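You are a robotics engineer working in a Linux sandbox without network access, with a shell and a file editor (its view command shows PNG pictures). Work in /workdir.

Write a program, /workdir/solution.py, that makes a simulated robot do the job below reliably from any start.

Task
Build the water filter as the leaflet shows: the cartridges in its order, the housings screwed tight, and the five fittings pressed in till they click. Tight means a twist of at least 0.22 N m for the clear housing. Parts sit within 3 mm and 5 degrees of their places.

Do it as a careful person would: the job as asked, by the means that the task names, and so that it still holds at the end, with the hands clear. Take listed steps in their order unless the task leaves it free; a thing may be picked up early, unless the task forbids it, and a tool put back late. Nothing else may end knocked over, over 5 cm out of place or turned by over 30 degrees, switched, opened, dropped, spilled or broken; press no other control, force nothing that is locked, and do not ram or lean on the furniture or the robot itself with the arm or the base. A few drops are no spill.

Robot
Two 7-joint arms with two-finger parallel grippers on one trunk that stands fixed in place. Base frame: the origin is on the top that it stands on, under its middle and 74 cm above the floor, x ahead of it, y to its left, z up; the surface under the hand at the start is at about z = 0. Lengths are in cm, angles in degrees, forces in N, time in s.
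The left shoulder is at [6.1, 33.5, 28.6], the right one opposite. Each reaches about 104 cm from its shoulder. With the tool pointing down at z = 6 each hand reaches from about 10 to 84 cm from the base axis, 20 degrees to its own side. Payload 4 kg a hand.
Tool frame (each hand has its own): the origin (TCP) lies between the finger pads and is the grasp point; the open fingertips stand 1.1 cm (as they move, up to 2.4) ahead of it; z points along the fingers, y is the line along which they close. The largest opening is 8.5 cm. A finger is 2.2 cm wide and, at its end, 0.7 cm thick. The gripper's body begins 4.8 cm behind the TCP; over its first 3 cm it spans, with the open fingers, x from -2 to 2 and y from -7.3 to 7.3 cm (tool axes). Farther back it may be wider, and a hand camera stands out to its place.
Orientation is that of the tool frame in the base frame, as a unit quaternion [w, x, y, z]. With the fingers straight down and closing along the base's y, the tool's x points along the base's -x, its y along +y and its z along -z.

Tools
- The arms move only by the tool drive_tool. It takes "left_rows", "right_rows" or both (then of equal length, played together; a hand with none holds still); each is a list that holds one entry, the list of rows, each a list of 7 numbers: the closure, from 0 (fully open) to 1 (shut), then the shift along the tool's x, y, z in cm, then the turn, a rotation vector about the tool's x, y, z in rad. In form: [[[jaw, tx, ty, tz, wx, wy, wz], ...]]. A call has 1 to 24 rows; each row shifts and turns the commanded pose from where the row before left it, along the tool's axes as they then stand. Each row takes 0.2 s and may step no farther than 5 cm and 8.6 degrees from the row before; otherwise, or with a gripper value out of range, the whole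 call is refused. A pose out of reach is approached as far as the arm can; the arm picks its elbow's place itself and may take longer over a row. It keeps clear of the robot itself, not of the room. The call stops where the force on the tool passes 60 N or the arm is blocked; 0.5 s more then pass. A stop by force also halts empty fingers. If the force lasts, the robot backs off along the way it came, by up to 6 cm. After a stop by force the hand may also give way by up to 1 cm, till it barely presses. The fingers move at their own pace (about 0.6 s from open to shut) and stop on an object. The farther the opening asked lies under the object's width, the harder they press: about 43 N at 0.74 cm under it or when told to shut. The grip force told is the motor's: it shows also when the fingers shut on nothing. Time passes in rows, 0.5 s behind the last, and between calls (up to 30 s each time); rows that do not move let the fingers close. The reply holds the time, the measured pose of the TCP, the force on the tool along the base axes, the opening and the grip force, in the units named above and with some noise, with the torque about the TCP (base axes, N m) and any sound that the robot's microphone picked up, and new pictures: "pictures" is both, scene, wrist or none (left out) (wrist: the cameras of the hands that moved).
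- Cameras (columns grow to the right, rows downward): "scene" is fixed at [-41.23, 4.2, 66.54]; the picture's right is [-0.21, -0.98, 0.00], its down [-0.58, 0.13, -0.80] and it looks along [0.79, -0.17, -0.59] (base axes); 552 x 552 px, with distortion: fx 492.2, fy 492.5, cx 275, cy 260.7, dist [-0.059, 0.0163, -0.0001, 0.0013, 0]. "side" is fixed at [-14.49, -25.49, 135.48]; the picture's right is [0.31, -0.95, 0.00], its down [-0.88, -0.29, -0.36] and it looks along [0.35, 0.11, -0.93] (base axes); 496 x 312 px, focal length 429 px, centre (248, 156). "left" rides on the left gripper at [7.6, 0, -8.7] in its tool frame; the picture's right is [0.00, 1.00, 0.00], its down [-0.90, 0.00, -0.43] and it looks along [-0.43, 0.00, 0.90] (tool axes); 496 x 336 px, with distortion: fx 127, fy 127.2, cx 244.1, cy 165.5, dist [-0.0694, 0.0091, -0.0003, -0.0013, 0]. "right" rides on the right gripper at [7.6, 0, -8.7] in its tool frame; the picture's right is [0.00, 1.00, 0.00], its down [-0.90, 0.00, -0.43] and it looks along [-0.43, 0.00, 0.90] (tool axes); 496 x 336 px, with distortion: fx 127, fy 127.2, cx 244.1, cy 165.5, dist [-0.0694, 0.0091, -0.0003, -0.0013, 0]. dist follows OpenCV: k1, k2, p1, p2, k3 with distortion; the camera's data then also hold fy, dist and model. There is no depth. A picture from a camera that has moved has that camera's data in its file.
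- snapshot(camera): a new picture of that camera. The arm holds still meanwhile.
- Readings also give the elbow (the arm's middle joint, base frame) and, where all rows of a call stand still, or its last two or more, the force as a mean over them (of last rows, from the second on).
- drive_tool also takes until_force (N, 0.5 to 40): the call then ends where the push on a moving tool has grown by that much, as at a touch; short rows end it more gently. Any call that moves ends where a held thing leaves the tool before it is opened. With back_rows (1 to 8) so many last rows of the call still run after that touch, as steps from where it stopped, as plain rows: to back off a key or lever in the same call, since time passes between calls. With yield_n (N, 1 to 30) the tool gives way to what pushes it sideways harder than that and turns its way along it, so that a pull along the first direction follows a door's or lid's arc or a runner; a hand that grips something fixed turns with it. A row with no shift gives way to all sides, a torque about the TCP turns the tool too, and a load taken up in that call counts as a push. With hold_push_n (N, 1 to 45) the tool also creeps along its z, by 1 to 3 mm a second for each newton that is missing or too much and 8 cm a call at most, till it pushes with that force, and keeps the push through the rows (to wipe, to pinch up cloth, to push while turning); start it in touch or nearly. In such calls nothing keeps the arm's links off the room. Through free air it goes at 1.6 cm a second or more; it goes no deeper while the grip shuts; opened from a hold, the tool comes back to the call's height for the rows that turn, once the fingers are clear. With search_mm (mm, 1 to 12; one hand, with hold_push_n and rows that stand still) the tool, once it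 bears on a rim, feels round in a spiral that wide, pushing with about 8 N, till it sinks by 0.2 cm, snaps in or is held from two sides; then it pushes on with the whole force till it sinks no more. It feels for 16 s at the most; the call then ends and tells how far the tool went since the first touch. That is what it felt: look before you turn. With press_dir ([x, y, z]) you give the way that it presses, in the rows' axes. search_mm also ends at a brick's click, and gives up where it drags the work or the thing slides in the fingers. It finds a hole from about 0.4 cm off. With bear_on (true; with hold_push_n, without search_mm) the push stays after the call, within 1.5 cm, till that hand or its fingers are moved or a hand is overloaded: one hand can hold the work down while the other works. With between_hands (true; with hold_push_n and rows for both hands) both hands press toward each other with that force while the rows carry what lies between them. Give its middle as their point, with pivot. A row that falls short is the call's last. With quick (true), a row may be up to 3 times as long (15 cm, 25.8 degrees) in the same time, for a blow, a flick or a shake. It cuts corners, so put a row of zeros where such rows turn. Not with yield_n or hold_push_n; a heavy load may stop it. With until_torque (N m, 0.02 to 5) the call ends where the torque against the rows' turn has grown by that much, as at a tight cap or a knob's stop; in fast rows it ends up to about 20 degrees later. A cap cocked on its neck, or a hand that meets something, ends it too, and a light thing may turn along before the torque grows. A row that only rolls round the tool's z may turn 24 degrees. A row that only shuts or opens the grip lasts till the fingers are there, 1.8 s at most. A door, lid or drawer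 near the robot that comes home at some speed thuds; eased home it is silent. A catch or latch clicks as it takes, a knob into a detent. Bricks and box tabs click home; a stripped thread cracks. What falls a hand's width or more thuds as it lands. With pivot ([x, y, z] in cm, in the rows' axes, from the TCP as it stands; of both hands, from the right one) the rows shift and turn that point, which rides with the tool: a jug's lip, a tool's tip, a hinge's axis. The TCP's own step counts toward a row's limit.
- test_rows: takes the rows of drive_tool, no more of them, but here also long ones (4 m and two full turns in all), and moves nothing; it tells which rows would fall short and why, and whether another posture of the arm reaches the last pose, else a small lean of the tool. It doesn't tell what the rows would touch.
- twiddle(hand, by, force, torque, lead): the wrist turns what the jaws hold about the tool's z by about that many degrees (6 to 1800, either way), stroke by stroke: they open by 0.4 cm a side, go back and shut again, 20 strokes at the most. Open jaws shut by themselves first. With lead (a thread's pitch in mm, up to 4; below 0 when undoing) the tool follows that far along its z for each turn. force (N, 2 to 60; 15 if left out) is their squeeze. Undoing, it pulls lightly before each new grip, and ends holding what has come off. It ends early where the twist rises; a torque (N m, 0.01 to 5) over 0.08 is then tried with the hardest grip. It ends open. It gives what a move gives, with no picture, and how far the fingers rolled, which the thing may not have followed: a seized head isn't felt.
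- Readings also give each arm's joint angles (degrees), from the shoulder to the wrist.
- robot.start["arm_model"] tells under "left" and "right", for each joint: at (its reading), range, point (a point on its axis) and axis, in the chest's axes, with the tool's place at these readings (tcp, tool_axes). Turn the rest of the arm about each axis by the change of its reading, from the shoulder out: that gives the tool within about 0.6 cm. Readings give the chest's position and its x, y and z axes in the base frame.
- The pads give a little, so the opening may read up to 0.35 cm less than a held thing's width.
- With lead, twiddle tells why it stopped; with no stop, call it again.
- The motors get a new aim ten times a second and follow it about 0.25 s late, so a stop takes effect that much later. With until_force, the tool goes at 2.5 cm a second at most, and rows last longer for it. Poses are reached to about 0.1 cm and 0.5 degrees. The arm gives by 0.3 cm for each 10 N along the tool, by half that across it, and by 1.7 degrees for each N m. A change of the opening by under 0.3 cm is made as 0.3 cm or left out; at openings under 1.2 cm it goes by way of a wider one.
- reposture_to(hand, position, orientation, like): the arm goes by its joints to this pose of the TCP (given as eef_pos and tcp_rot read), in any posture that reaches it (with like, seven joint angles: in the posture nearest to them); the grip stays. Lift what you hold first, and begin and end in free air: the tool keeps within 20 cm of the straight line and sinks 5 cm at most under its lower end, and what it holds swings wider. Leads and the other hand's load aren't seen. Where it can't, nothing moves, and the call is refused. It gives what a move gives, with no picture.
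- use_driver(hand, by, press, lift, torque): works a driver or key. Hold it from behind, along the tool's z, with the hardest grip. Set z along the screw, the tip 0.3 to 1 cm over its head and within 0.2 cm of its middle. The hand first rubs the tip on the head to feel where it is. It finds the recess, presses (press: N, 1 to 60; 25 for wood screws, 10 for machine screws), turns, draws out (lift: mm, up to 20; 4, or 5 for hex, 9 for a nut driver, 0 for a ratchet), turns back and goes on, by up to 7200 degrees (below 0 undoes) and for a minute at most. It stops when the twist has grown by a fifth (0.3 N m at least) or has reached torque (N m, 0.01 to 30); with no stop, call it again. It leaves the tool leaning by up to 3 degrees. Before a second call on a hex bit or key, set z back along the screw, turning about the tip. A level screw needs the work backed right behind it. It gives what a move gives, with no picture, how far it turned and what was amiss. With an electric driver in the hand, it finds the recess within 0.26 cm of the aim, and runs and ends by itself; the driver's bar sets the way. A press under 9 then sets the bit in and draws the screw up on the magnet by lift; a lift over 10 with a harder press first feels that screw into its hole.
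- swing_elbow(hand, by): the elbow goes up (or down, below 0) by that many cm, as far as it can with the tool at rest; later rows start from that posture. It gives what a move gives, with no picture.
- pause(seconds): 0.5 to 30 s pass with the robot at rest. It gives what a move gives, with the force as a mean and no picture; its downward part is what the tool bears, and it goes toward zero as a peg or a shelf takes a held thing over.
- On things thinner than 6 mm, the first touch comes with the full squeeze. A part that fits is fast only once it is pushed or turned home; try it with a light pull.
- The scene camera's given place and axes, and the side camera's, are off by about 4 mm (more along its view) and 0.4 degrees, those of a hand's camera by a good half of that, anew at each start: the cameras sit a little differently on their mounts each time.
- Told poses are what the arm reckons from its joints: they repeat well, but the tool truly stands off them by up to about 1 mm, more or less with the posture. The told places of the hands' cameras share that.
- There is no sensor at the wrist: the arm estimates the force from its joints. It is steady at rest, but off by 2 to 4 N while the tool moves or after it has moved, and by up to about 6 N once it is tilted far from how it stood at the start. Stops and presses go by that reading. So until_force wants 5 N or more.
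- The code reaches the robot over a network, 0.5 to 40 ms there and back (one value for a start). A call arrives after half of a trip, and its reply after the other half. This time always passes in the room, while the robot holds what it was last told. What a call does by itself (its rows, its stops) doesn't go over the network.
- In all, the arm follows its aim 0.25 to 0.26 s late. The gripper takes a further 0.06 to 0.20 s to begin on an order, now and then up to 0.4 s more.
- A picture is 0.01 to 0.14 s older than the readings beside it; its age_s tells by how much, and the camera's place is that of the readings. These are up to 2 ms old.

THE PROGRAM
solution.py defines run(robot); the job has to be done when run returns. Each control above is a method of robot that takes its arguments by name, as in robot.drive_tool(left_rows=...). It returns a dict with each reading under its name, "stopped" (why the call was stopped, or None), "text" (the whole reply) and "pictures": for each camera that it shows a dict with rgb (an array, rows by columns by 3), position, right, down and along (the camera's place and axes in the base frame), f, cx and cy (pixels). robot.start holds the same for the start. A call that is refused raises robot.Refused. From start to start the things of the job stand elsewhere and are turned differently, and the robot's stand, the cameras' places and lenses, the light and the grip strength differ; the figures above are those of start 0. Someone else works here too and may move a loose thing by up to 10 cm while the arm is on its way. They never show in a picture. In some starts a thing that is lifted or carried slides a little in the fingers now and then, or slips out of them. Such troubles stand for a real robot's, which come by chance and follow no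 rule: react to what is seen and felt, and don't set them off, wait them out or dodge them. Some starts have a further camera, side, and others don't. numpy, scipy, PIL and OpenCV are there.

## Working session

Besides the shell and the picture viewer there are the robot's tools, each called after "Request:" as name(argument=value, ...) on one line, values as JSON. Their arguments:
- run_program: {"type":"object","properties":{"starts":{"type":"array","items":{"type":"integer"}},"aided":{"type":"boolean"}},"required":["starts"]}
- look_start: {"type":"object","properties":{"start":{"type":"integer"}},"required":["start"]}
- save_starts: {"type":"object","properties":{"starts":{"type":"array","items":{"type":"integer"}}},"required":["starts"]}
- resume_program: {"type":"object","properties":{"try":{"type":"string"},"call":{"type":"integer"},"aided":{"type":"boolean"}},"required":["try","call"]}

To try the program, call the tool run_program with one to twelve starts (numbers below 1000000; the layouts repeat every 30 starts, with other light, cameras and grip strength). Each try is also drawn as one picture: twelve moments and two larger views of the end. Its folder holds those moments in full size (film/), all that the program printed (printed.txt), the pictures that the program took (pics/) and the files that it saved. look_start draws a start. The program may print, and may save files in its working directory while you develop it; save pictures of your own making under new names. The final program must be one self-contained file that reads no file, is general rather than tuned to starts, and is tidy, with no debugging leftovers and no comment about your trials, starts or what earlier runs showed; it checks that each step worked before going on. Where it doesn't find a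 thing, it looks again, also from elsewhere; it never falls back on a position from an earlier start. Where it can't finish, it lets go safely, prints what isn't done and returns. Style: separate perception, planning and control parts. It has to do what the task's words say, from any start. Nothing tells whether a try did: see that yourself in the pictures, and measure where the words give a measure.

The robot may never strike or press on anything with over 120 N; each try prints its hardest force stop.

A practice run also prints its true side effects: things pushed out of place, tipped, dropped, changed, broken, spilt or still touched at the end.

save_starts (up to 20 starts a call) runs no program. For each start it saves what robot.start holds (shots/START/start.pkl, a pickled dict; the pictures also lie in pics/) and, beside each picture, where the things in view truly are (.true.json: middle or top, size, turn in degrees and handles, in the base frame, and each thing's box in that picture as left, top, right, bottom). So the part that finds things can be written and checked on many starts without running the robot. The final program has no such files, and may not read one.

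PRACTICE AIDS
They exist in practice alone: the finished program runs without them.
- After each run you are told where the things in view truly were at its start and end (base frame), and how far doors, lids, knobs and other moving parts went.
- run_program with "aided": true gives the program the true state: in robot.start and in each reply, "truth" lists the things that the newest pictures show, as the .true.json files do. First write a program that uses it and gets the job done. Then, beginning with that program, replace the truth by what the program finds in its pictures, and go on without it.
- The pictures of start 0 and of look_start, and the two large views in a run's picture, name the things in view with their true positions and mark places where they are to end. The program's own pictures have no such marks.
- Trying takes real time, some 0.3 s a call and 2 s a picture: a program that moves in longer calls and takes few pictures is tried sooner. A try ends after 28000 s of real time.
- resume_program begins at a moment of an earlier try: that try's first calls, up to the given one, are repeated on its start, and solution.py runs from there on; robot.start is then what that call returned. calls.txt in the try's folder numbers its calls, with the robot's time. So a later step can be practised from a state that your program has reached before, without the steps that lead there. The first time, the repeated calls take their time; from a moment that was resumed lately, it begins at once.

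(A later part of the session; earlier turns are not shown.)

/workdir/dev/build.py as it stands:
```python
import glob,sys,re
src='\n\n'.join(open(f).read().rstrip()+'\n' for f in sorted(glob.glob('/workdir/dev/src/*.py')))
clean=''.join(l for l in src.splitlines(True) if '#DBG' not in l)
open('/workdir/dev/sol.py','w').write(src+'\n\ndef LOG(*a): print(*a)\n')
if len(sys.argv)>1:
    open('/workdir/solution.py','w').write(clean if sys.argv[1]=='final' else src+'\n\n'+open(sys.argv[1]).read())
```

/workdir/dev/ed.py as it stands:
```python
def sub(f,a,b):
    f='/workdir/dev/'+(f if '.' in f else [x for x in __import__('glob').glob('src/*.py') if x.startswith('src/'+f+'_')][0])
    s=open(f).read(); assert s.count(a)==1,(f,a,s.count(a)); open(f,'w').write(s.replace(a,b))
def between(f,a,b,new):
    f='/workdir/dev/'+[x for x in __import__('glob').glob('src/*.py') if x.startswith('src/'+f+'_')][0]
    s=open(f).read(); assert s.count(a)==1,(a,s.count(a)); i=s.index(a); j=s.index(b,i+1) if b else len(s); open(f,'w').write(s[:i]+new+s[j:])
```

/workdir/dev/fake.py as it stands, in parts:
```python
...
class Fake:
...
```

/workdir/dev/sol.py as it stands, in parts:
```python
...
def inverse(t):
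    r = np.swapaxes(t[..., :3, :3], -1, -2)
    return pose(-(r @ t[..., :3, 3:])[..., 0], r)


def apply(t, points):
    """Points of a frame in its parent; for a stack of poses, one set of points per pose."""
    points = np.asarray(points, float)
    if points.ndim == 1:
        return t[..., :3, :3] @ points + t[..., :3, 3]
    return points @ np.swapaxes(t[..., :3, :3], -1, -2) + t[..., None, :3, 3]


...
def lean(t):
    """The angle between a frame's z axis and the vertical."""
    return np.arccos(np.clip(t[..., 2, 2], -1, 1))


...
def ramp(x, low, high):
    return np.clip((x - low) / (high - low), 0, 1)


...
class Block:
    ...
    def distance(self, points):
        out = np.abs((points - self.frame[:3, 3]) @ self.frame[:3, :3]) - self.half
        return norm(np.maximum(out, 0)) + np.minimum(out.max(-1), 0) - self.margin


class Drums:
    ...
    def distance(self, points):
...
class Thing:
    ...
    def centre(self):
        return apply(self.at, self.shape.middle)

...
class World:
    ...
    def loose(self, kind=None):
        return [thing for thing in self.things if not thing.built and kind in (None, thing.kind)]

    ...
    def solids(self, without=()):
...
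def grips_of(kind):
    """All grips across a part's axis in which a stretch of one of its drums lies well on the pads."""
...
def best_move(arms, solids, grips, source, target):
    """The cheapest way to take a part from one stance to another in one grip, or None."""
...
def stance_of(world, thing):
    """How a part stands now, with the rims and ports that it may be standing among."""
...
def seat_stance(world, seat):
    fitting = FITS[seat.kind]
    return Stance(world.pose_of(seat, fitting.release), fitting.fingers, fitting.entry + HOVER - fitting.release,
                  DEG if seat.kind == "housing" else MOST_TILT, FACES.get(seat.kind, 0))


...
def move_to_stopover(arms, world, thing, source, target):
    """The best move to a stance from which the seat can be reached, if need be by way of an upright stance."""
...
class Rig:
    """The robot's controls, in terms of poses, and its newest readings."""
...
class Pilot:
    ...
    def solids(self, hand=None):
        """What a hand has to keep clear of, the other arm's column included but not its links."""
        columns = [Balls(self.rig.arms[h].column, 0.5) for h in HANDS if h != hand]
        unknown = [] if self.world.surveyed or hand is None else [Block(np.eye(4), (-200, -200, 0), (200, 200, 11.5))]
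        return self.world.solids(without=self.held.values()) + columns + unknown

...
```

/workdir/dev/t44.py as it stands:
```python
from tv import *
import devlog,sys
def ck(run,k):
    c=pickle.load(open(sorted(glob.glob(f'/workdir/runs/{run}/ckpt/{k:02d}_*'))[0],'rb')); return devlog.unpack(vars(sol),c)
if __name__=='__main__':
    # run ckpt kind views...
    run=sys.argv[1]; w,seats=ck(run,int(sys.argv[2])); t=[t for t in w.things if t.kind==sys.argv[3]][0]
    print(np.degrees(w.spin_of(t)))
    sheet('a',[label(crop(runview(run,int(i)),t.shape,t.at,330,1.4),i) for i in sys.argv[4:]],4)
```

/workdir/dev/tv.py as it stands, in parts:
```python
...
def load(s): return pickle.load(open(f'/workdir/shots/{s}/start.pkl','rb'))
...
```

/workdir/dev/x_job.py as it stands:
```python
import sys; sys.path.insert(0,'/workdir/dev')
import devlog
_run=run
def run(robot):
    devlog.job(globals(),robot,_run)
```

```bash
cd /workdir/dev; FROM=15 TO=16 timeout 500 python3 dry.py 029_start28 v 2>&1 | cut -c1-220 | head -70; cat src/e_motion.py
```

```text
DET DET 
NOWAY right come_before other [  0.  17.  32. 118. -12.  48. -22.] [38. 48. 17.]
 from q [-27.  15.  -2. 117.   1.  48.  90.] [ 36.82 -47.91  17.  ] to [ 51.28 -22.75   7.08] q [10. 57.  0. 66. -5. 86. -8.]
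  [('link Block[151, 1, 100] 3', 24)]
the plug: the right hand finds no way
DET DET 
NOWAY right come_before other [  0.  17.  32. 118. -12.  48. -22.] [38. 48. 17.]
 from q [ 6. 20. 11. 72. -4. 88.  4.] [ 52.   -33.54  36.  ] to [ 51.28 -22.75   7.08] q [10. 57.  0. 66. -5. 86. -8.]
  [('link Block[151, 1, 100] 3', 18), ('hand Block[151, 1, 100]', 4)]
the plug: the right hand finds no way
DET DET 
NOWAY right come_before other [  0.  17.  32. 118. -12.  48. -22.] [38. 48. 17.]
 from q [  9.  15.  13. 118.  -4.  48.   6.] [ 40.   -33.54  17.  ] to [ 51.28 -22.75   7.08] q [10. 57.  0. 66. -5. 86. -8.]
  [('link Block[151, 1, 100] 3', 24)]
the plug: the right hand finds no way
DET DET 
NOWAY right come_before other [  0.  17.  32. 118. -12.  48. -22.] [38. 48. 17.]
 from q [ 8. 20. 13. 72. -5. 88.  5.] [ 52.   -33.54  36.  ] to [ 51.28 -22.75   7.08] q [10. 57.  0. 66. -5. 86. -8.]
  [('link Block[151, 1, 100] 3', 18), ('hand Block[151, 1, 100]', 4)]
the plug: the right hand finds no way
DET DET 
NOWAY right come_before other [  0.  17.  32. 118. -12.  48. -22.] [38. 48. 17.]
 from q [ 11.  15.  15. 118.  -5.  48.   7.] [ 40.01 -33.54  17.  ] to [ 51.28 -22.75   7.08] q [10. 57.  0. 66. -5. 86. -8.]
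  [('link Block[151, 1, 100] 3', 24)]
the plug: the right hand finds no way
FAILED the plug
L029_start28 calls [16, 5] t 28
# ======================================================================================
# Planning: free room and paths
# ======================================================================================

ROW_STEP, ROW_TURN, ROW_ROLL = 4.7, 8.2 * DEG, 23 * DEG
TRAVEL_MARGIN, TRAVEL_HEIGHT, TALLEST, SINKING_STEP = 1.2, 13.0, 16.5, 1.4


class Block:
    """A box to keep clear of."""

    def __init__(self, frame, low, high, margin=0.0):
        self.frame = frame @ pose(np.add(low, high) / 2)
        self.half, self.margin = np.subtract(high, low) / 2, margin
        extent = np.abs(self.frame[:3, :3]) @ self.half + margin
        self.low, self.high = self.frame[:3, 3] - extent, self.frame[:3, 3] + extent

    def distance(self, points):
        out = np.abs((points - self.frame[:3, 3]) @ self.frame[:3, :3]) - self.half
        return norm(np.maximum(out, 0)) + np.minimum(out.max(-1), 0) - self.margin


class Drums:
    """A shape to keep clear of."""

    def __init__(self, shape, at, margin=0.0):
        self.shape, self.back, self.margin = shape, inverse(at), margin
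        hull = apply(at, shape.hull)
        self.low, self.high = hull.min(0) - margin, hull.max(0) + margin

    def distance(self, points):
        shape = self.shape
        line = apply(self.back, points)[:, None] - shape.a
        along = dot(line, shape.axis)
        out = np.sqrt(np.maximum(dot(line, line) - along ** 2, 0)) - shape.radius
        beyond = np.abs(along - shape.length / 2) - shape.length / 2
        inside = np.minimum(np.maximum(out, beyond), 0)
        return (np.hypot(np.maximum(out, 0), np.maximum(beyond, 0)) + inside).min(1) - self.margin


class Balls:
    """A part of the robot to keep clear of."""

    def __init__(self, body, margin=0.0):
        self.centres, self.radii = body[:, :3], body[:, 3] + margin
        self.low = (self.centres - self.radii[:, None]).min(0)
        self.high = (self.centres + self.radii[:, None]).max(0)

    def distance(self, points):
        return (cdist(points, self.centres) - self.radii).min(1)


def gaps(solids, body, reach=3.0, bench=True):
    """The room between each ball and the nearest solid or the bench, up to the reach."""
    flat = body.reshape(-1, 4)
    points, radii = flat[:, :3], flat[:, 3]
    gap = np.minimum(points[:, 2] - radii, reach) if bench else np.full(len(flat), float(reach))
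    if len(flat):
        low, high = (np.ascontiguousarray(points.T) + side * (radii + reach) for side in (-1, 1))
        least, most = low.min(1), high.max(1)
        for solid in solids:
            if (solid.low < most).all() and (solid.high > least).all():
                near = np.flatnonzero((low[1] < solid.high[1]) & (high[1] > solid.low[1]) & (low[2] < solid.high[2]))
                near = near[(low[0, near] < solid.high[0]) & (high[0, near] > solid.low[0])]
                if len(near):
                    gap[near] = np.minimum(gap[near], solid.distance(points[near]) - radii[near])
    return gap.reshape(body.shape[:-1])


def link_gap(arm, solids, q):
    """The room round the arm's links; its column counts from the forearm on, its upper arm for the hand."""
    links, hand = arm.link_balls(q), moved(arm.forward(q), PALM[-9:])
    gap = np.minimum(gaps(solids, links[..., 2:, :]).min(-1), gaps([Balls(arm.column)], links[..., 7:, :]).min(-1))
    line = hand[..., :, None, :] - links[..., None, 1:5, :] * [1, 1, 1, -1]
    return np.minimum(gap, (norm(line[..., :3]) - line[..., 3]).min((-1, -2)))


def turned_over(q):
    """How far the wrist or the shoulder has gone over to its other side, from 0 to 1."""
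    return np.maximum(ramp(np.abs(q[..., 4]), 100 * DEG, 140 * DEG),
                      ramp(np.abs(q[..., 2]), 60 * DEG, 100 * DEG) * ramp(-q[..., 1], -5 * DEG, 5 * DEG))


def strain(arm, q):
    """A cost, in seconds, for postures near the joints' limits."""
    return (0.012 * np.maximum(22 - arm.spare(q) / DEG, 0) ** 2 + 0.6 * np.sum((q[..., ::2] / np.pi) ** 4, -1)
            + 6 * turned_over(q))


def reach_cost(arm, solids, tools):
    """How awkward each tool pose is for the arm in its best posture; infinite where it can't be had."""
    cost = np.full(tools.shape[:-2], np.inf)
    span = norm(arm.wrist(tools) - arm.shoulder)
    near = (span > 25.0) & (span < arm.upper + arm.fore - 1.0)
    swivels = np.array([0, -25, 25]) * DEG
    q = arm.solve(tools[near][:, None], swivels + np.zeros((near.sum(), 1)))
    bend = arm.limits[5, 1] - np.abs(q[..., 5])
    room = link_gap(arm, solids, q)
    each = 2 * np.abs(swivels) + 1.2 * (3 - room) + 0.1 * np.maximum(15 - bend / DEG, 0)
    for azimuth in (92 * DEG, 112 * DEG):
        beyond = np.abs(q[..., 0]) > azimuth
        passing = np.c_[np.copysign(azimuth, q[beyond, 0]), q[beyond, 1:]]
        each[beyond] += 20 * (gaps(solids, arm.link_balls(passing)[:, 2:]).min(1, initial=3) < 0)
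    each = np.where((bend > 4 * DEG) & (room > 0.5), each, np.inf).min(-1, initial=np.inf)
    cost[near] = (each + 0.6 * np.maximum(29 - span[near], 0) + 0.4 * np.maximum(span[near] - 67, 0)
                  + arm.backward(arm.wrist(tools[near])))
    cost[near] += 3 * np.maximum(19 - norm(arm.wrist(tools[near]) - arm.shoulder * [1, -1, 1] - 7 * EZ), 0)
    for wrists in arm.dead_ends:
        cost[near] += 12 * ramp(cdist(arm.wrist(tools[near]), wrists).min(1), 12, 3)
    return cost


def rows_needed(poses, step=ROW_STEP, turn=ROW_TURN):
    """The rows that each leg between the poses takes."""
    a, b = poses[..., :-1, :, :], poses[..., 1:, :, :]
    cosine = (np.sum(a[..., :3, :3] * b[..., :3, :3], (-1, -2)) - 1) / 2
    return np.maximum(norm((b - a)[..., :3, 3]) / step, np.arccos(np.clip(cosine, -1, 1)) / turn)


def resample(poses, step=ROW_STEP, turn=ROW_TURN, least=0.0):
    """Evenly spaced poses along a chain of poses, from its first to its last. A leg may be given more rows."""
    poses = np.asarray(poses)
    marks = np.r_[0, np.cumsum(np.maximum(rows_needed(poses, step, turn), least) + 1e-6)]
    place = np.interp(np.linspace(0, marks[-1], int(np.ceil(marks[-1])) + 1), marks, np.arange(len(poses)))
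    leg = np.minimum(place.astype(int), len(poses) - 2)
    a, b, share = poses[leg], poses[leg + 1], (place - leg)[:, None]
    twist = to_rotvec(np.swapaxes(a[:, :3, :3], 1, 2) @ b[:, :3, :3])
    return pose(a[:, :3, 3] + share * (b - a)[:, :3, 3], a[:, :3, :3] @ from_rotvec(share * twist))


def paced(chain, body):
    """The rows of a path, which slows down where the hand sinks in among the things on the bench."""
    fine = resample(chain, 1.0, 2 * DEG)
    lowest = moved(fine, body)[..., 2].min(1)
    return resample(fine, least=-np.diff(lowest) * (lowest[1:] < TALLEST + 1.5) / SINKING_STEP)


def tool_rotation(yaw, tilt=np.zeros(3)):
    """The tool pointing down, turned about the vertical and then tilted by a level rotation vector."""
    return from_rotvec(tilt) @ about(EZ, yaw) @ DOWN


def yaw_and_tilt(tool):
    tilt = swing(-EZ, tool[..., :3, 2])
    return heading((np.swapaxes(tilt, -1, -2) @ tool[..., :3, :3])[..., 1]) - np.pi / 2, to_rotvec(tilt)


def routes(arm, start, goals, laps, heights, bulges):
    """Chains of poses that rise, swing round the shoulder and sink; laps adds whole turns of the tool."""
    share = np.r_[0, 0, np.linspace(0, 1, 17), 1, 1]
    risen = np.r_[0, 0.5, np.ones(17), 0.5, 0]

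    def blend(a, b):
        return a + np.multiply.outer(b - a, share)

    (yaw0, tilt0), (yaw1, tilt1) = yaw_and_tilt(start), yaw_and_tilt(goals)
    tilt = tilt0 + share[:, None] * (tilt1 - tilt0)[:, None]
    rotation = tool_rotation(blend(yaw0, yaw0 + wrap(yaw1 - yaw0) + 2 * np.pi * laps), tilt)
    wrist0, wrist1 = arm.wrist(start) - arm.shoulder, arm.wrist(goals) - arm.shoulder
    radius = blend(norm(wrist0[:2]), norm(wrist1[:, :2])) + np.outer(bulges, np.sin(np.pi * share))
    tcp = arm.shoulder + radius[..., None] * direction(blend(heading(wrist0), heading(wrist1)))
    tcp = tcp + arm.hand * rotation[..., 2]
    low = blend(start[2, 3], goals[:, 2, 3])
    high = np.outer(np.maximum(start[2, 3], heights), 1 - share) + np.outer(np.maximum(goals[:, 2, 3], heights), share)
    tcp[..., 2] = low + risen * (high - low)
    return pose(tcp, rotation)


@dataclass
class Path:
    cost: float
    goal: int
    poses: np.ndarray
    joints: np.ndarray


def find_path(arm, solids, q, start, body, goals, costs, tails=None):
    """The cheapest free path to one of the goals, from which the arm can go on through that goal's tail."""
    own = solids + [Balls(arm.column, 0.5)]
    for bulges, lifts in (((0,), (0, 6, 13, 21)), ((-9, 0, 10), (0, 10, 20, 30))):
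        index, laps, bulge, lift = grid(np.arange(len(goals)), (-1, 0, 1), bulges, lifts)
        turn = wrap(yaw_and_tilt(goals)[0] - yaw_and_tilt(start)[0])[index] + 2 * np.pi * laps
        level = np.minimum(start[2, 3], goals[index, 2, 3])
        keep = (np.abs(turn) < 345 * DEG) & ((lift == 0) | (level + lift < 45))
        index, laps, bulge, lift, level = index[keep], laps[keep], bulge[keep], lift[keep], level[keep]
        chains = routes(arm, start, goals[index], laps, level + lift, bulge)
        moves = chains.shape[1]
        cost = costs[index] + 0.2 * rows_needed(chains).sum(1)
        if tails is not None:
            chains = np.concatenate([chains, tails[index]], 1)
        joints = np.zeros(chains.shape[:2] + (7,))
        joints[:, 0], alive = q, np.arange(len(chains))
        for k in range(1, chains.shape[1]):
            joints[alive, k], miss = arm.follow(joints[alive, k - 1], chains[alive, k], 2 if k < moves else 3)
            alive = alive[(arm.spare(joints[alive, k]) > min(3 * DEG, arm.spare(q) - 0.3 * DEG)) & (miss < 2.5)]
        ends = joints[alive, moves - 1:]
        cost[alive] += (strain(arm, ends).max(1) + 1.5 * arm.swivel(ends[:, 0]) ** 2
                        + 0.4 * np.abs(np.diff(joints[alive, :, :6], axis=1)).max(2).sum(1)
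                        + 1.5 * np.maximum(12 * DEG - joints[alive, 1:, 1], 0).mean(1))
        best = None
        for i in alive[np.argsort(cost[alive])][:150]:
            if best is not None and cost[i] > best.cost:
                break
            poses = resample(chains[i, :moves])
            extra = path_risk(arm, solids, own, body, poses, joints[i])
            if np.isfinite(extra) and (best is None or cost[i] + extra < best.cost):
                best = Path(cost[i] + extra, index[i], poses, joints[i, :moves])
        if best is not None:
            return replace(best, poses=paced(best.poses, body))
    return None


def path_risk(arm, solids, own, body, poses, joints):
    """A cost for passing things closely or travelling low; infinite where the path isn't free."""
    swept = moved(resample(poses, 1.3, 5 * DEG), body)
    room = gaps(own, swept).min(1)
    ends = min(room[0], room[-1])
    if room.min() < min(TRAVEL_MARGIN, ends - 0.1):
        return np.inf
    links = link_gap(arm, solids, joints)
    if links.min() < min(0.8, links[0] - 0.1):
        return np.inf
    place = swept[:, :, :2].mean(1)
    away = np.minimum(norm(place - place[0]), norm(place - place[-1])) > 7
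    low = np.maximum(TRAVEL_HEIGHT - (swept[..., 2] - swept[..., 3]).min(1), 0)
    return 1.0 * (ends - room.min()) + 1.0 * (3 - links.min()) + 0.02 * np.sum(low * away)


def pick_goals(arm, solids, start, body, tools, costs, count=20):
    """The indices of the most promising tool poses that are free and in reach, and what each costs."""
    costs = costs + reach_cost(arm, solids, tools)
    good = np.flatnonzero(np.isfinite(costs))
    room = gaps(solids + [Balls(arm.column, 0.5)], moved(tools[good], body)).min(1, initial=3)
    costs[good] += np.where(room > TRAVEL_MARGIN, 0.5 * (3 - room), np.inf)
    trip = 0.2 * rows_needed(np.stack([np.broadcast_to(start, tools.shape), tools], 1))[:, 0]
    order = np.argsort(costs + 0.6 * trip)[:count]
    order = order[np.isfinite(costs[order])]
    return order, costs[order]


def looking_poses(solids, target, distance, earlier=(), yaw=None):
    """Tool poses whose camera has the target in view, and how poor each view is."""
    tilts = np.concatenate([np.zeros((1, 3))] + [size * DEG * direction(np.arange(6) * np.pi / 3) for size in (22, 42)])
    yaws, tilt, side, far = grid(np.arange(12) * np.pi / 6, np.arange(len(tilts)), (-0.42, 0, 0.42), (1.0, 1.45))
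    rotation = tool_rotation(yaws, tilts[tilt])
    ray = (rotation @ unit(np.stack([np.full_like(side, -0.2), side, np.ones_like(side)], -1))[..., None])[..., 0]
    eye = target - distance * far[:, None] * ray
    cost = 2 * norm(tilts[tilt]) + 5 * (far - 1) + 12 * np.maximum(np.arccos(-ray[:, 2]) - 40 * DEG, 0)
    for other in earlier:
        apart = np.arccos(np.clip(ray @ unit(target - other), -1, 1))
        cost += 10 * np.maximum(42 * DEG - apart, 0)
    if yaw is not None:
        cost += 8 * np.abs(wrap(yaws - yaw))
    sight = target - np.linspace(2.5, distance, 9)[:, None] * ray[:, None]
    room = gaps(solids, np.concatenate([sight, np.zeros(sight.shape[:2] + (1,))], -1), bench=False).min(1)
    return pose(eye - rotation @ CAMERA_AT, rotation), cost + 3 * np.maximum(1.5 - room, 0) + 8 * (room < 0)


def resting_poses(arm):
    """High poses round the arm's shoulder, on its own side, where it can wait."""
    angle, size, yaw = grid(np.array([-25, 0, 25, 50, 80, 110, 135]) * DEG * np.sign(arm.shoulder[1]), np.arange(5),
                            np.arange(4) * np.pi / 2)
    radius, z, tilt = np.array([(34, 17, 0), (40, 24, 0), (48, 22, 0), (46, 36, 0), (57, 54, 35)])[size].T
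    tcp = arm.shoulder * [1, 1, 0] + radius[:, None] * direction(angle) + z[:, None] * EZ
    return pose(tcp, tool_rotation(yaw + angle, tilt[:, None] * DEG * direction(angle - np.pi / 2)))
```

```bash
cd /workdir/dev; awk '/^SEAT 15/{p=1} /^SEAT 16/{p=0} p' ../runs/029_start28/log.txt | grep -v "  #\|path cost\|press\|manifold" | cut -c1-170 | head -30; cat whyno.py; sed -n 60,158p src/c_robot.py
```

```text
SEAT 15 the plug call 635 t 1115 cpu 59
    locate plug score 0.97 newest 0.88 lean 180 at [ 47.57 -22.81   1.3 ] moved [-0.03 -0.06  0.  ]
    leaning 0.81 lean 178 
    locate plug score 0.82 newest 0.62 lean 180 at [ 47.57 -22.81   1.3 ] moved [0.   0.01 0.  ]
    take plug right cost 72.6 pitch 150 width 0.96 open 1.9 via [11.64 17.1   1.22]
    grasp width 0.99 of 0.96 error [-0.    0.04 -0.03] force [-2.5 -1.3  1.3] grip 47.5
   remedy clear_way right
   remedy raise_elbow right
   remedy clear_way right
   remedy detour right
   remedy clear_way right
   remedy reposture right
   remedy detour right
   remedy clear_way right
   remedy reposture right
   remedy clear_way right
PRINT the plug: there is no place to put it down
    in hand 0.78 free 0.78 change [-0. -0. -0.] pitch -0.0 width 0.99
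   remedy raise_elbow right
    locate plug score 0.84 newest 0.77 lean 90 at [ 52.34 -37.68   0.91] moved [-0.22  0.13 -0.  ]
   remedy clear_way right
   remedy raise_elbow right
    leaning 0.72 lean 94 
    locate plug score 0.80 newest 0.68 lean 90 at [ 52.35 -37.67   0.91] moved [ 0.01  0.   -0.  ]
    take plug right cost 22.9 pitch 60 width 1.84 open 2.7 via None
    grasp width 1.80 of 1.84 error [-0.01 -0.01 -0.06] force [-2.4 -2.1  0.1] grip 47.6
   remedy raise_elbow right
    in hand 0.55 free 0.55 change [-0. -0. -0.] pitch -0.0 width 1.8
   remedy raise_elbow right
    in hand 0.61 free 0.61 change [-0. -0. -0.] pitch -0.0 width 1.8
from tv import *
from collections import Counter
def why(hand,goals,costs,tails,solids,body,q,start,arm):
    print(' from q',np.degrees(q).round(),start[:3,3],'to',goals[0,:3,3],'q',np.degrees(arm.solve(goals[0],np.zeros(()))).round())
    C=Counter(); pr=sol.path_risk
    def name(s): return type(s).__name__+str(((s.low+s.high)/2).round().astype(int).tolist())
    def f(arm,solids,own,body,poses,joints):
        swept=moved(resample(poses,1.3,5*DEG),body); room=gaps(own,swept).min(1); ends=min(room[0],room[-1])
        if room.min()<min(TRAVEL_MARGIN,ends-.1): C['hand '+name(min(own,key=lambda s:gaps([s],swept,bench=False).min()))]+=1
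        else: C['link '+name(min(solids,key=lambda s:link_gap(arm,[s],joints).min()))+' %d'%link_gap(arm,[],joints).min()]+=1
        return np.inf
    sol.path_risk=f; find_path(arm,solids,q,start,body,goals,costs,tails); sol.path_risk=pr; print(' ',C.most_common(5))

    LINKS = ((1, 0.0, 6.0), (2, 0.2, 5.2), (2, 0.38, 4.9), (2, 0.56, 4.9), (2, 0.76, 5.0), (3, 0.0, 6.6),
             (4, 0.28, 4.9), (4, 0.5, 4.4), (4, 0.73, 4.3), (5, 0.0, 5.6), (6, 0.2, 4.2), (6, 0.34, 4.0),
             (6, 0.46, 4.0))

    def __init__(self, model, chest):
        self.limits = np.radians(model["range"])
        self.points, self.axes = np.array(model["point"]) + chest, unit(np.array(model["axis"]))
        self.tool = pose(np.array(model["tcp"]) + chest,
                         Rotation.from_matrix(np.array(model["tool_axes"]).T).as_matrix())
        for i in range(6, -1, -1):
            back = about(self.axes[i], -np.radians(model["at"][i]))
            self.points[i:] = (self.points[i:] - self.points[i]) @ back.T + self.points[i]
            self.axes[i:] = self.axes[i:] @ back.T
            self.tool = turned(self.tool, back, self.points[i])
        self.shoulder = self.points[1]
        self.upper, self.fore, self.hand = np.diff(np.r_[self.points[1::2, 2], self.tool[2, 3]])
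        self.column = balls(self.points[:1, 0], self.points[:1, 1], np.arange(1, 30, 3.5), 5.2)
        self.radii = np.array([link[2] for link in self.LINKS])
        self.dead_ends = []

    def _chain(self, q):
        rotation, shift = np.eye(3), np.zeros(3)
        points, axes = [], []
        for i in range(7):
            points.append(np.broadcast_to(rotation @ self.points[i] + shift, q.shape[:-1] + (3,)))
            rotation = rotation @ about(self.axes[i], q[..., i])
            shift = points[-1] - rotation @ self.points[i]
            axes.append(rotation @ self.axes[i])
        return np.stack(points, -2), np.stack(axes, -2), pose(shift, rotation) @ self.tool

    def forward(self, q):
        return self._chain(q)[2]

    def link_balls(self, q):
        points, _, tool = self._chain(q)
        stops = [points[..., 1, :], points[..., 3, :], points[..., 5, :], tool[..., :3, 3]]
        centres = np.stack([stops[(j - 1) // 2] * (1 - f) + stops[(j + 1) // 2] * f for j, f, _ in self.LINKS], -2)
        return np.concatenate([centres, np.broadcast_to(self.radii[:, None], centres.shape[:-1] + (1,))], -1)

    def body(self, q, opening):
        return np.concatenate([self.link_balls(q), moved(self.forward(q), hand_balls(opening))], -2)

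    def follow(self, q, target, rounds=2):
        """The joints that reach the target with the least motion, as the robot picks them, and the miss."""
        for _ in range(rounds):
            points, axes, tool = self._chain(q)
            e = target[..., :3, :3] @ np.swapaxes(tool[..., :3, :3], -1, -2)
            error = np.concatenate([(target - tool)[..., :3, 3] / 30,
                                    (e[..., [2, 0, 1], [1, 2, 0]] - e[..., [1, 2, 0], [2, 0, 1]]) / 2], -1)
            jt = np.concatenate([np.cross(axes, tool[..., None, :3, 3] - points) / 30, axes], -1)
            gram = np.swapaxes(jt, -1, -2) @ jt + 1e-3 * np.eye(6)
            q = q + (jt @ np.linalg.solve(gram, error[..., None]))[..., 0]
        return q, norm(error) * 30

    def wrist(self, tool):
        return tool[..., :3, 3] - self.hand * tool[..., :3, 2]

    def _elbow_axes(self, wrist):
        line = unit(wrist - self.shoulder)
        up = unit(EZ - line * line[..., 2:])
        return line, up, np.cross(up, line)

    def swivel(self, q):
        """How far the elbow is swung from its highest place about the line from shoulder to wrist."""
        points = self._chain(q)[0]
        _, up, side = self._elbow_axes(points[..., 5, :])
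        elbow = points[..., 3, :] - self.shoulder
        return np.arctan2(dot(elbow, side), dot(elbow, up))

    def solve(self, tool, swivel, back_shoulder=False, back_wrist=False):
        """Joints for a tool pose and a swivel, good to a degree or two."""
        def angles(m, flip):
            a = np.stack([np.arctan2(m[..., 1, 2], m[..., 0, 2]), np.arccos(np.clip(m[..., 2, 2], -1, 1)),
                          np.arctan2(m[..., 2, 1], -m[..., 2, 0])], -1)
            return a * [1, -1, 1] + [np.pi, 0, np.pi] if flip else a

        wrist = self.wrist(tool)
        line, up, side = self._elbow_axes(wrist)
        bend = np.arccos(np.clip((norm(wrist - self.shoulder) ** 2 - self.upper ** 2 - self.fore ** 2)
                                 / (2 * self.upper * self.fore), -1, 1))
        out = np.cos(swivel)[..., None] * up + np.sin(swivel)[..., None] * side
        rise = np.arctan2(self.fore * np.sin(bend), self.upper + self.fore * np.cos(bend))[..., None]
        z, y = np.cos(rise) * line + np.sin(rise) * out, np.cross(out, line)
        upper = np.stack([np.cross(y, z), y, z], -1)
        rest = np.swapaxes(upper @ about(EY, bend), -1, -2) @ tool[..., :3, :3] @ self.tool[:3, :3].T
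        q = np.concatenate([angles(upper, back_shoulder), np.broadcast_to(bend, z.shape[:-1])[..., None],
                            angles(rest, back_wrist)], -1)
        return wrap(q * np.sign(self.axes.sum(1)))

    def backward(self, points):
        """A cost for reaching behind the shoulder, or across the mast."""
        outward = heading(points - self.shoulder) * np.sign(self.shoulder[1])
        return 0.15 * np.maximum(np.abs(outward - 12 * DEG) / DEG - 95, 0)

    def spare(self, q):
        """The least angle left to a joint's limit; the stretched elbow counts as a limit too."""
        room = np.minimum(q - self.limits[:, 0], self.limits[:, 1] - q)
        return np.minimum(room.min(-1), q[..., 3] - 14 * DEG)
```

```bash
cd /workdir/dev; cat > t71.py <<'E'
from t44 import *
from sol import *
import fake
w,seats=ck('029_start28',15)
c=pickle.load(open(sorted(glob.glob('/workdir/runs/029_start28/ckpt/15*'))[0],'rb'))
r=fake.Fake(0); r.start.update(c['state']); rig=Rig(r)
t=w.loose('plug')[0]; print(t.centre, apply(inverse(w.room),t.centre), apply(inverse(w.leaflet),t.centre))
for s in w.solids(without=[t]):
    d=s.distance(t.centre[None])[0]
    if d<14: print(type(s).__name__,((s.low+s.high)/2).round(),d)
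import time
for slack in (0,.6,1.2):
    src=replace(stance_of(w,t),slack=slack); t0=time.time()
    m=move_to_stopover(rig.arms,w,t,src,seat_stance(w,seats[15]))
    print(slack,m and (m.hand,m.costs[:5],(t.at@m.tools[0])[:3,2],m.stopover.at[:3,3],lean(m.stopover.at)),time.time()-t0)
    m=best_move(rig.arms,w.solids(without=[t]),grips_of('plug'),src,src)
    print('  any',m.costs[:3],(t.at@m.tools[0])[:3,2],m.widths[0])
E
python3 t71.py
```

```text
[ 47.6  -22.75   1.3 ] [24.19 19.66  1.3 ] [32.99 -4.84  1.3 ]
Block [71. 10.  7.] 12.391442763031955
Block [ 43. -14.   1.] 1.4036330658755785
Drums [ 48. -13.   2.] 8.16794581591763
Drums [ 53. -26.   1.] 4.2847961667034316
0 ('right', array([70.34, 71.87, 72.02, 72.58, 72.63]), array([-0.43,  0.25, -0.87]), array([11.64, 17.1 ,  1.22]), np.float64(1.5707963267948966)) 2.739102840423584
  any [ 9.78  9.78 11.31] [-0.43  0.25 -0.87] 0.96
0.6 ('left', array([53.35, 56.16, 57.27, 58.95, 58.95]), array([ 0.5 , -0.  , -0.87]), array([11.64, 17.1 ,  1.22]), np.float64(1.5707963267948966)) 2.865457773208618
  any [ 9.78  9.78 11.25] [-0.43  0.25 -0.87] 0.96
1.2 ('right', array([37.19, 39.07, 42.31, 47.82, 49.1 ]), array([-0.43,  0.75, -0.5 ]), array([ 48.33, -38.89,   1.22]), np.float64(1.5707963267948966)) 2.5295679569244385
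  any [ 9.78  9.78 11.25] [-0.43  0.25 -0.87] 0.96
```

```bash
cd /workdir/dev; PYTHONPATH=. python3 - <<'E'
from ed import *
sub('e','cost[near] += 12 * ramp(cdist','cost[near] += 20 * ramp(cdist')
E
python3 build.py; FROM=15 TO=16 ./dd 029_start28; python3 build.py x_job.py; cat opts.json; rm -rf src_b3; cp -r src src_b3; df -h /workdir | tail -1
```

```text
DET DET the plug: the right hand finds no way DET DET the plug: the right hand finds no way DET DET the plug: the right hand finds no way DET DET the plug: the right hand finds no way DET DET the plug: the right hand finds no way FAILED the plug L029_start28 calls [16, 5] t 28 
{"rounds":8,"goon":1,"loud":0}
/dev/vda        252G  6.6G   75G   9% /
```

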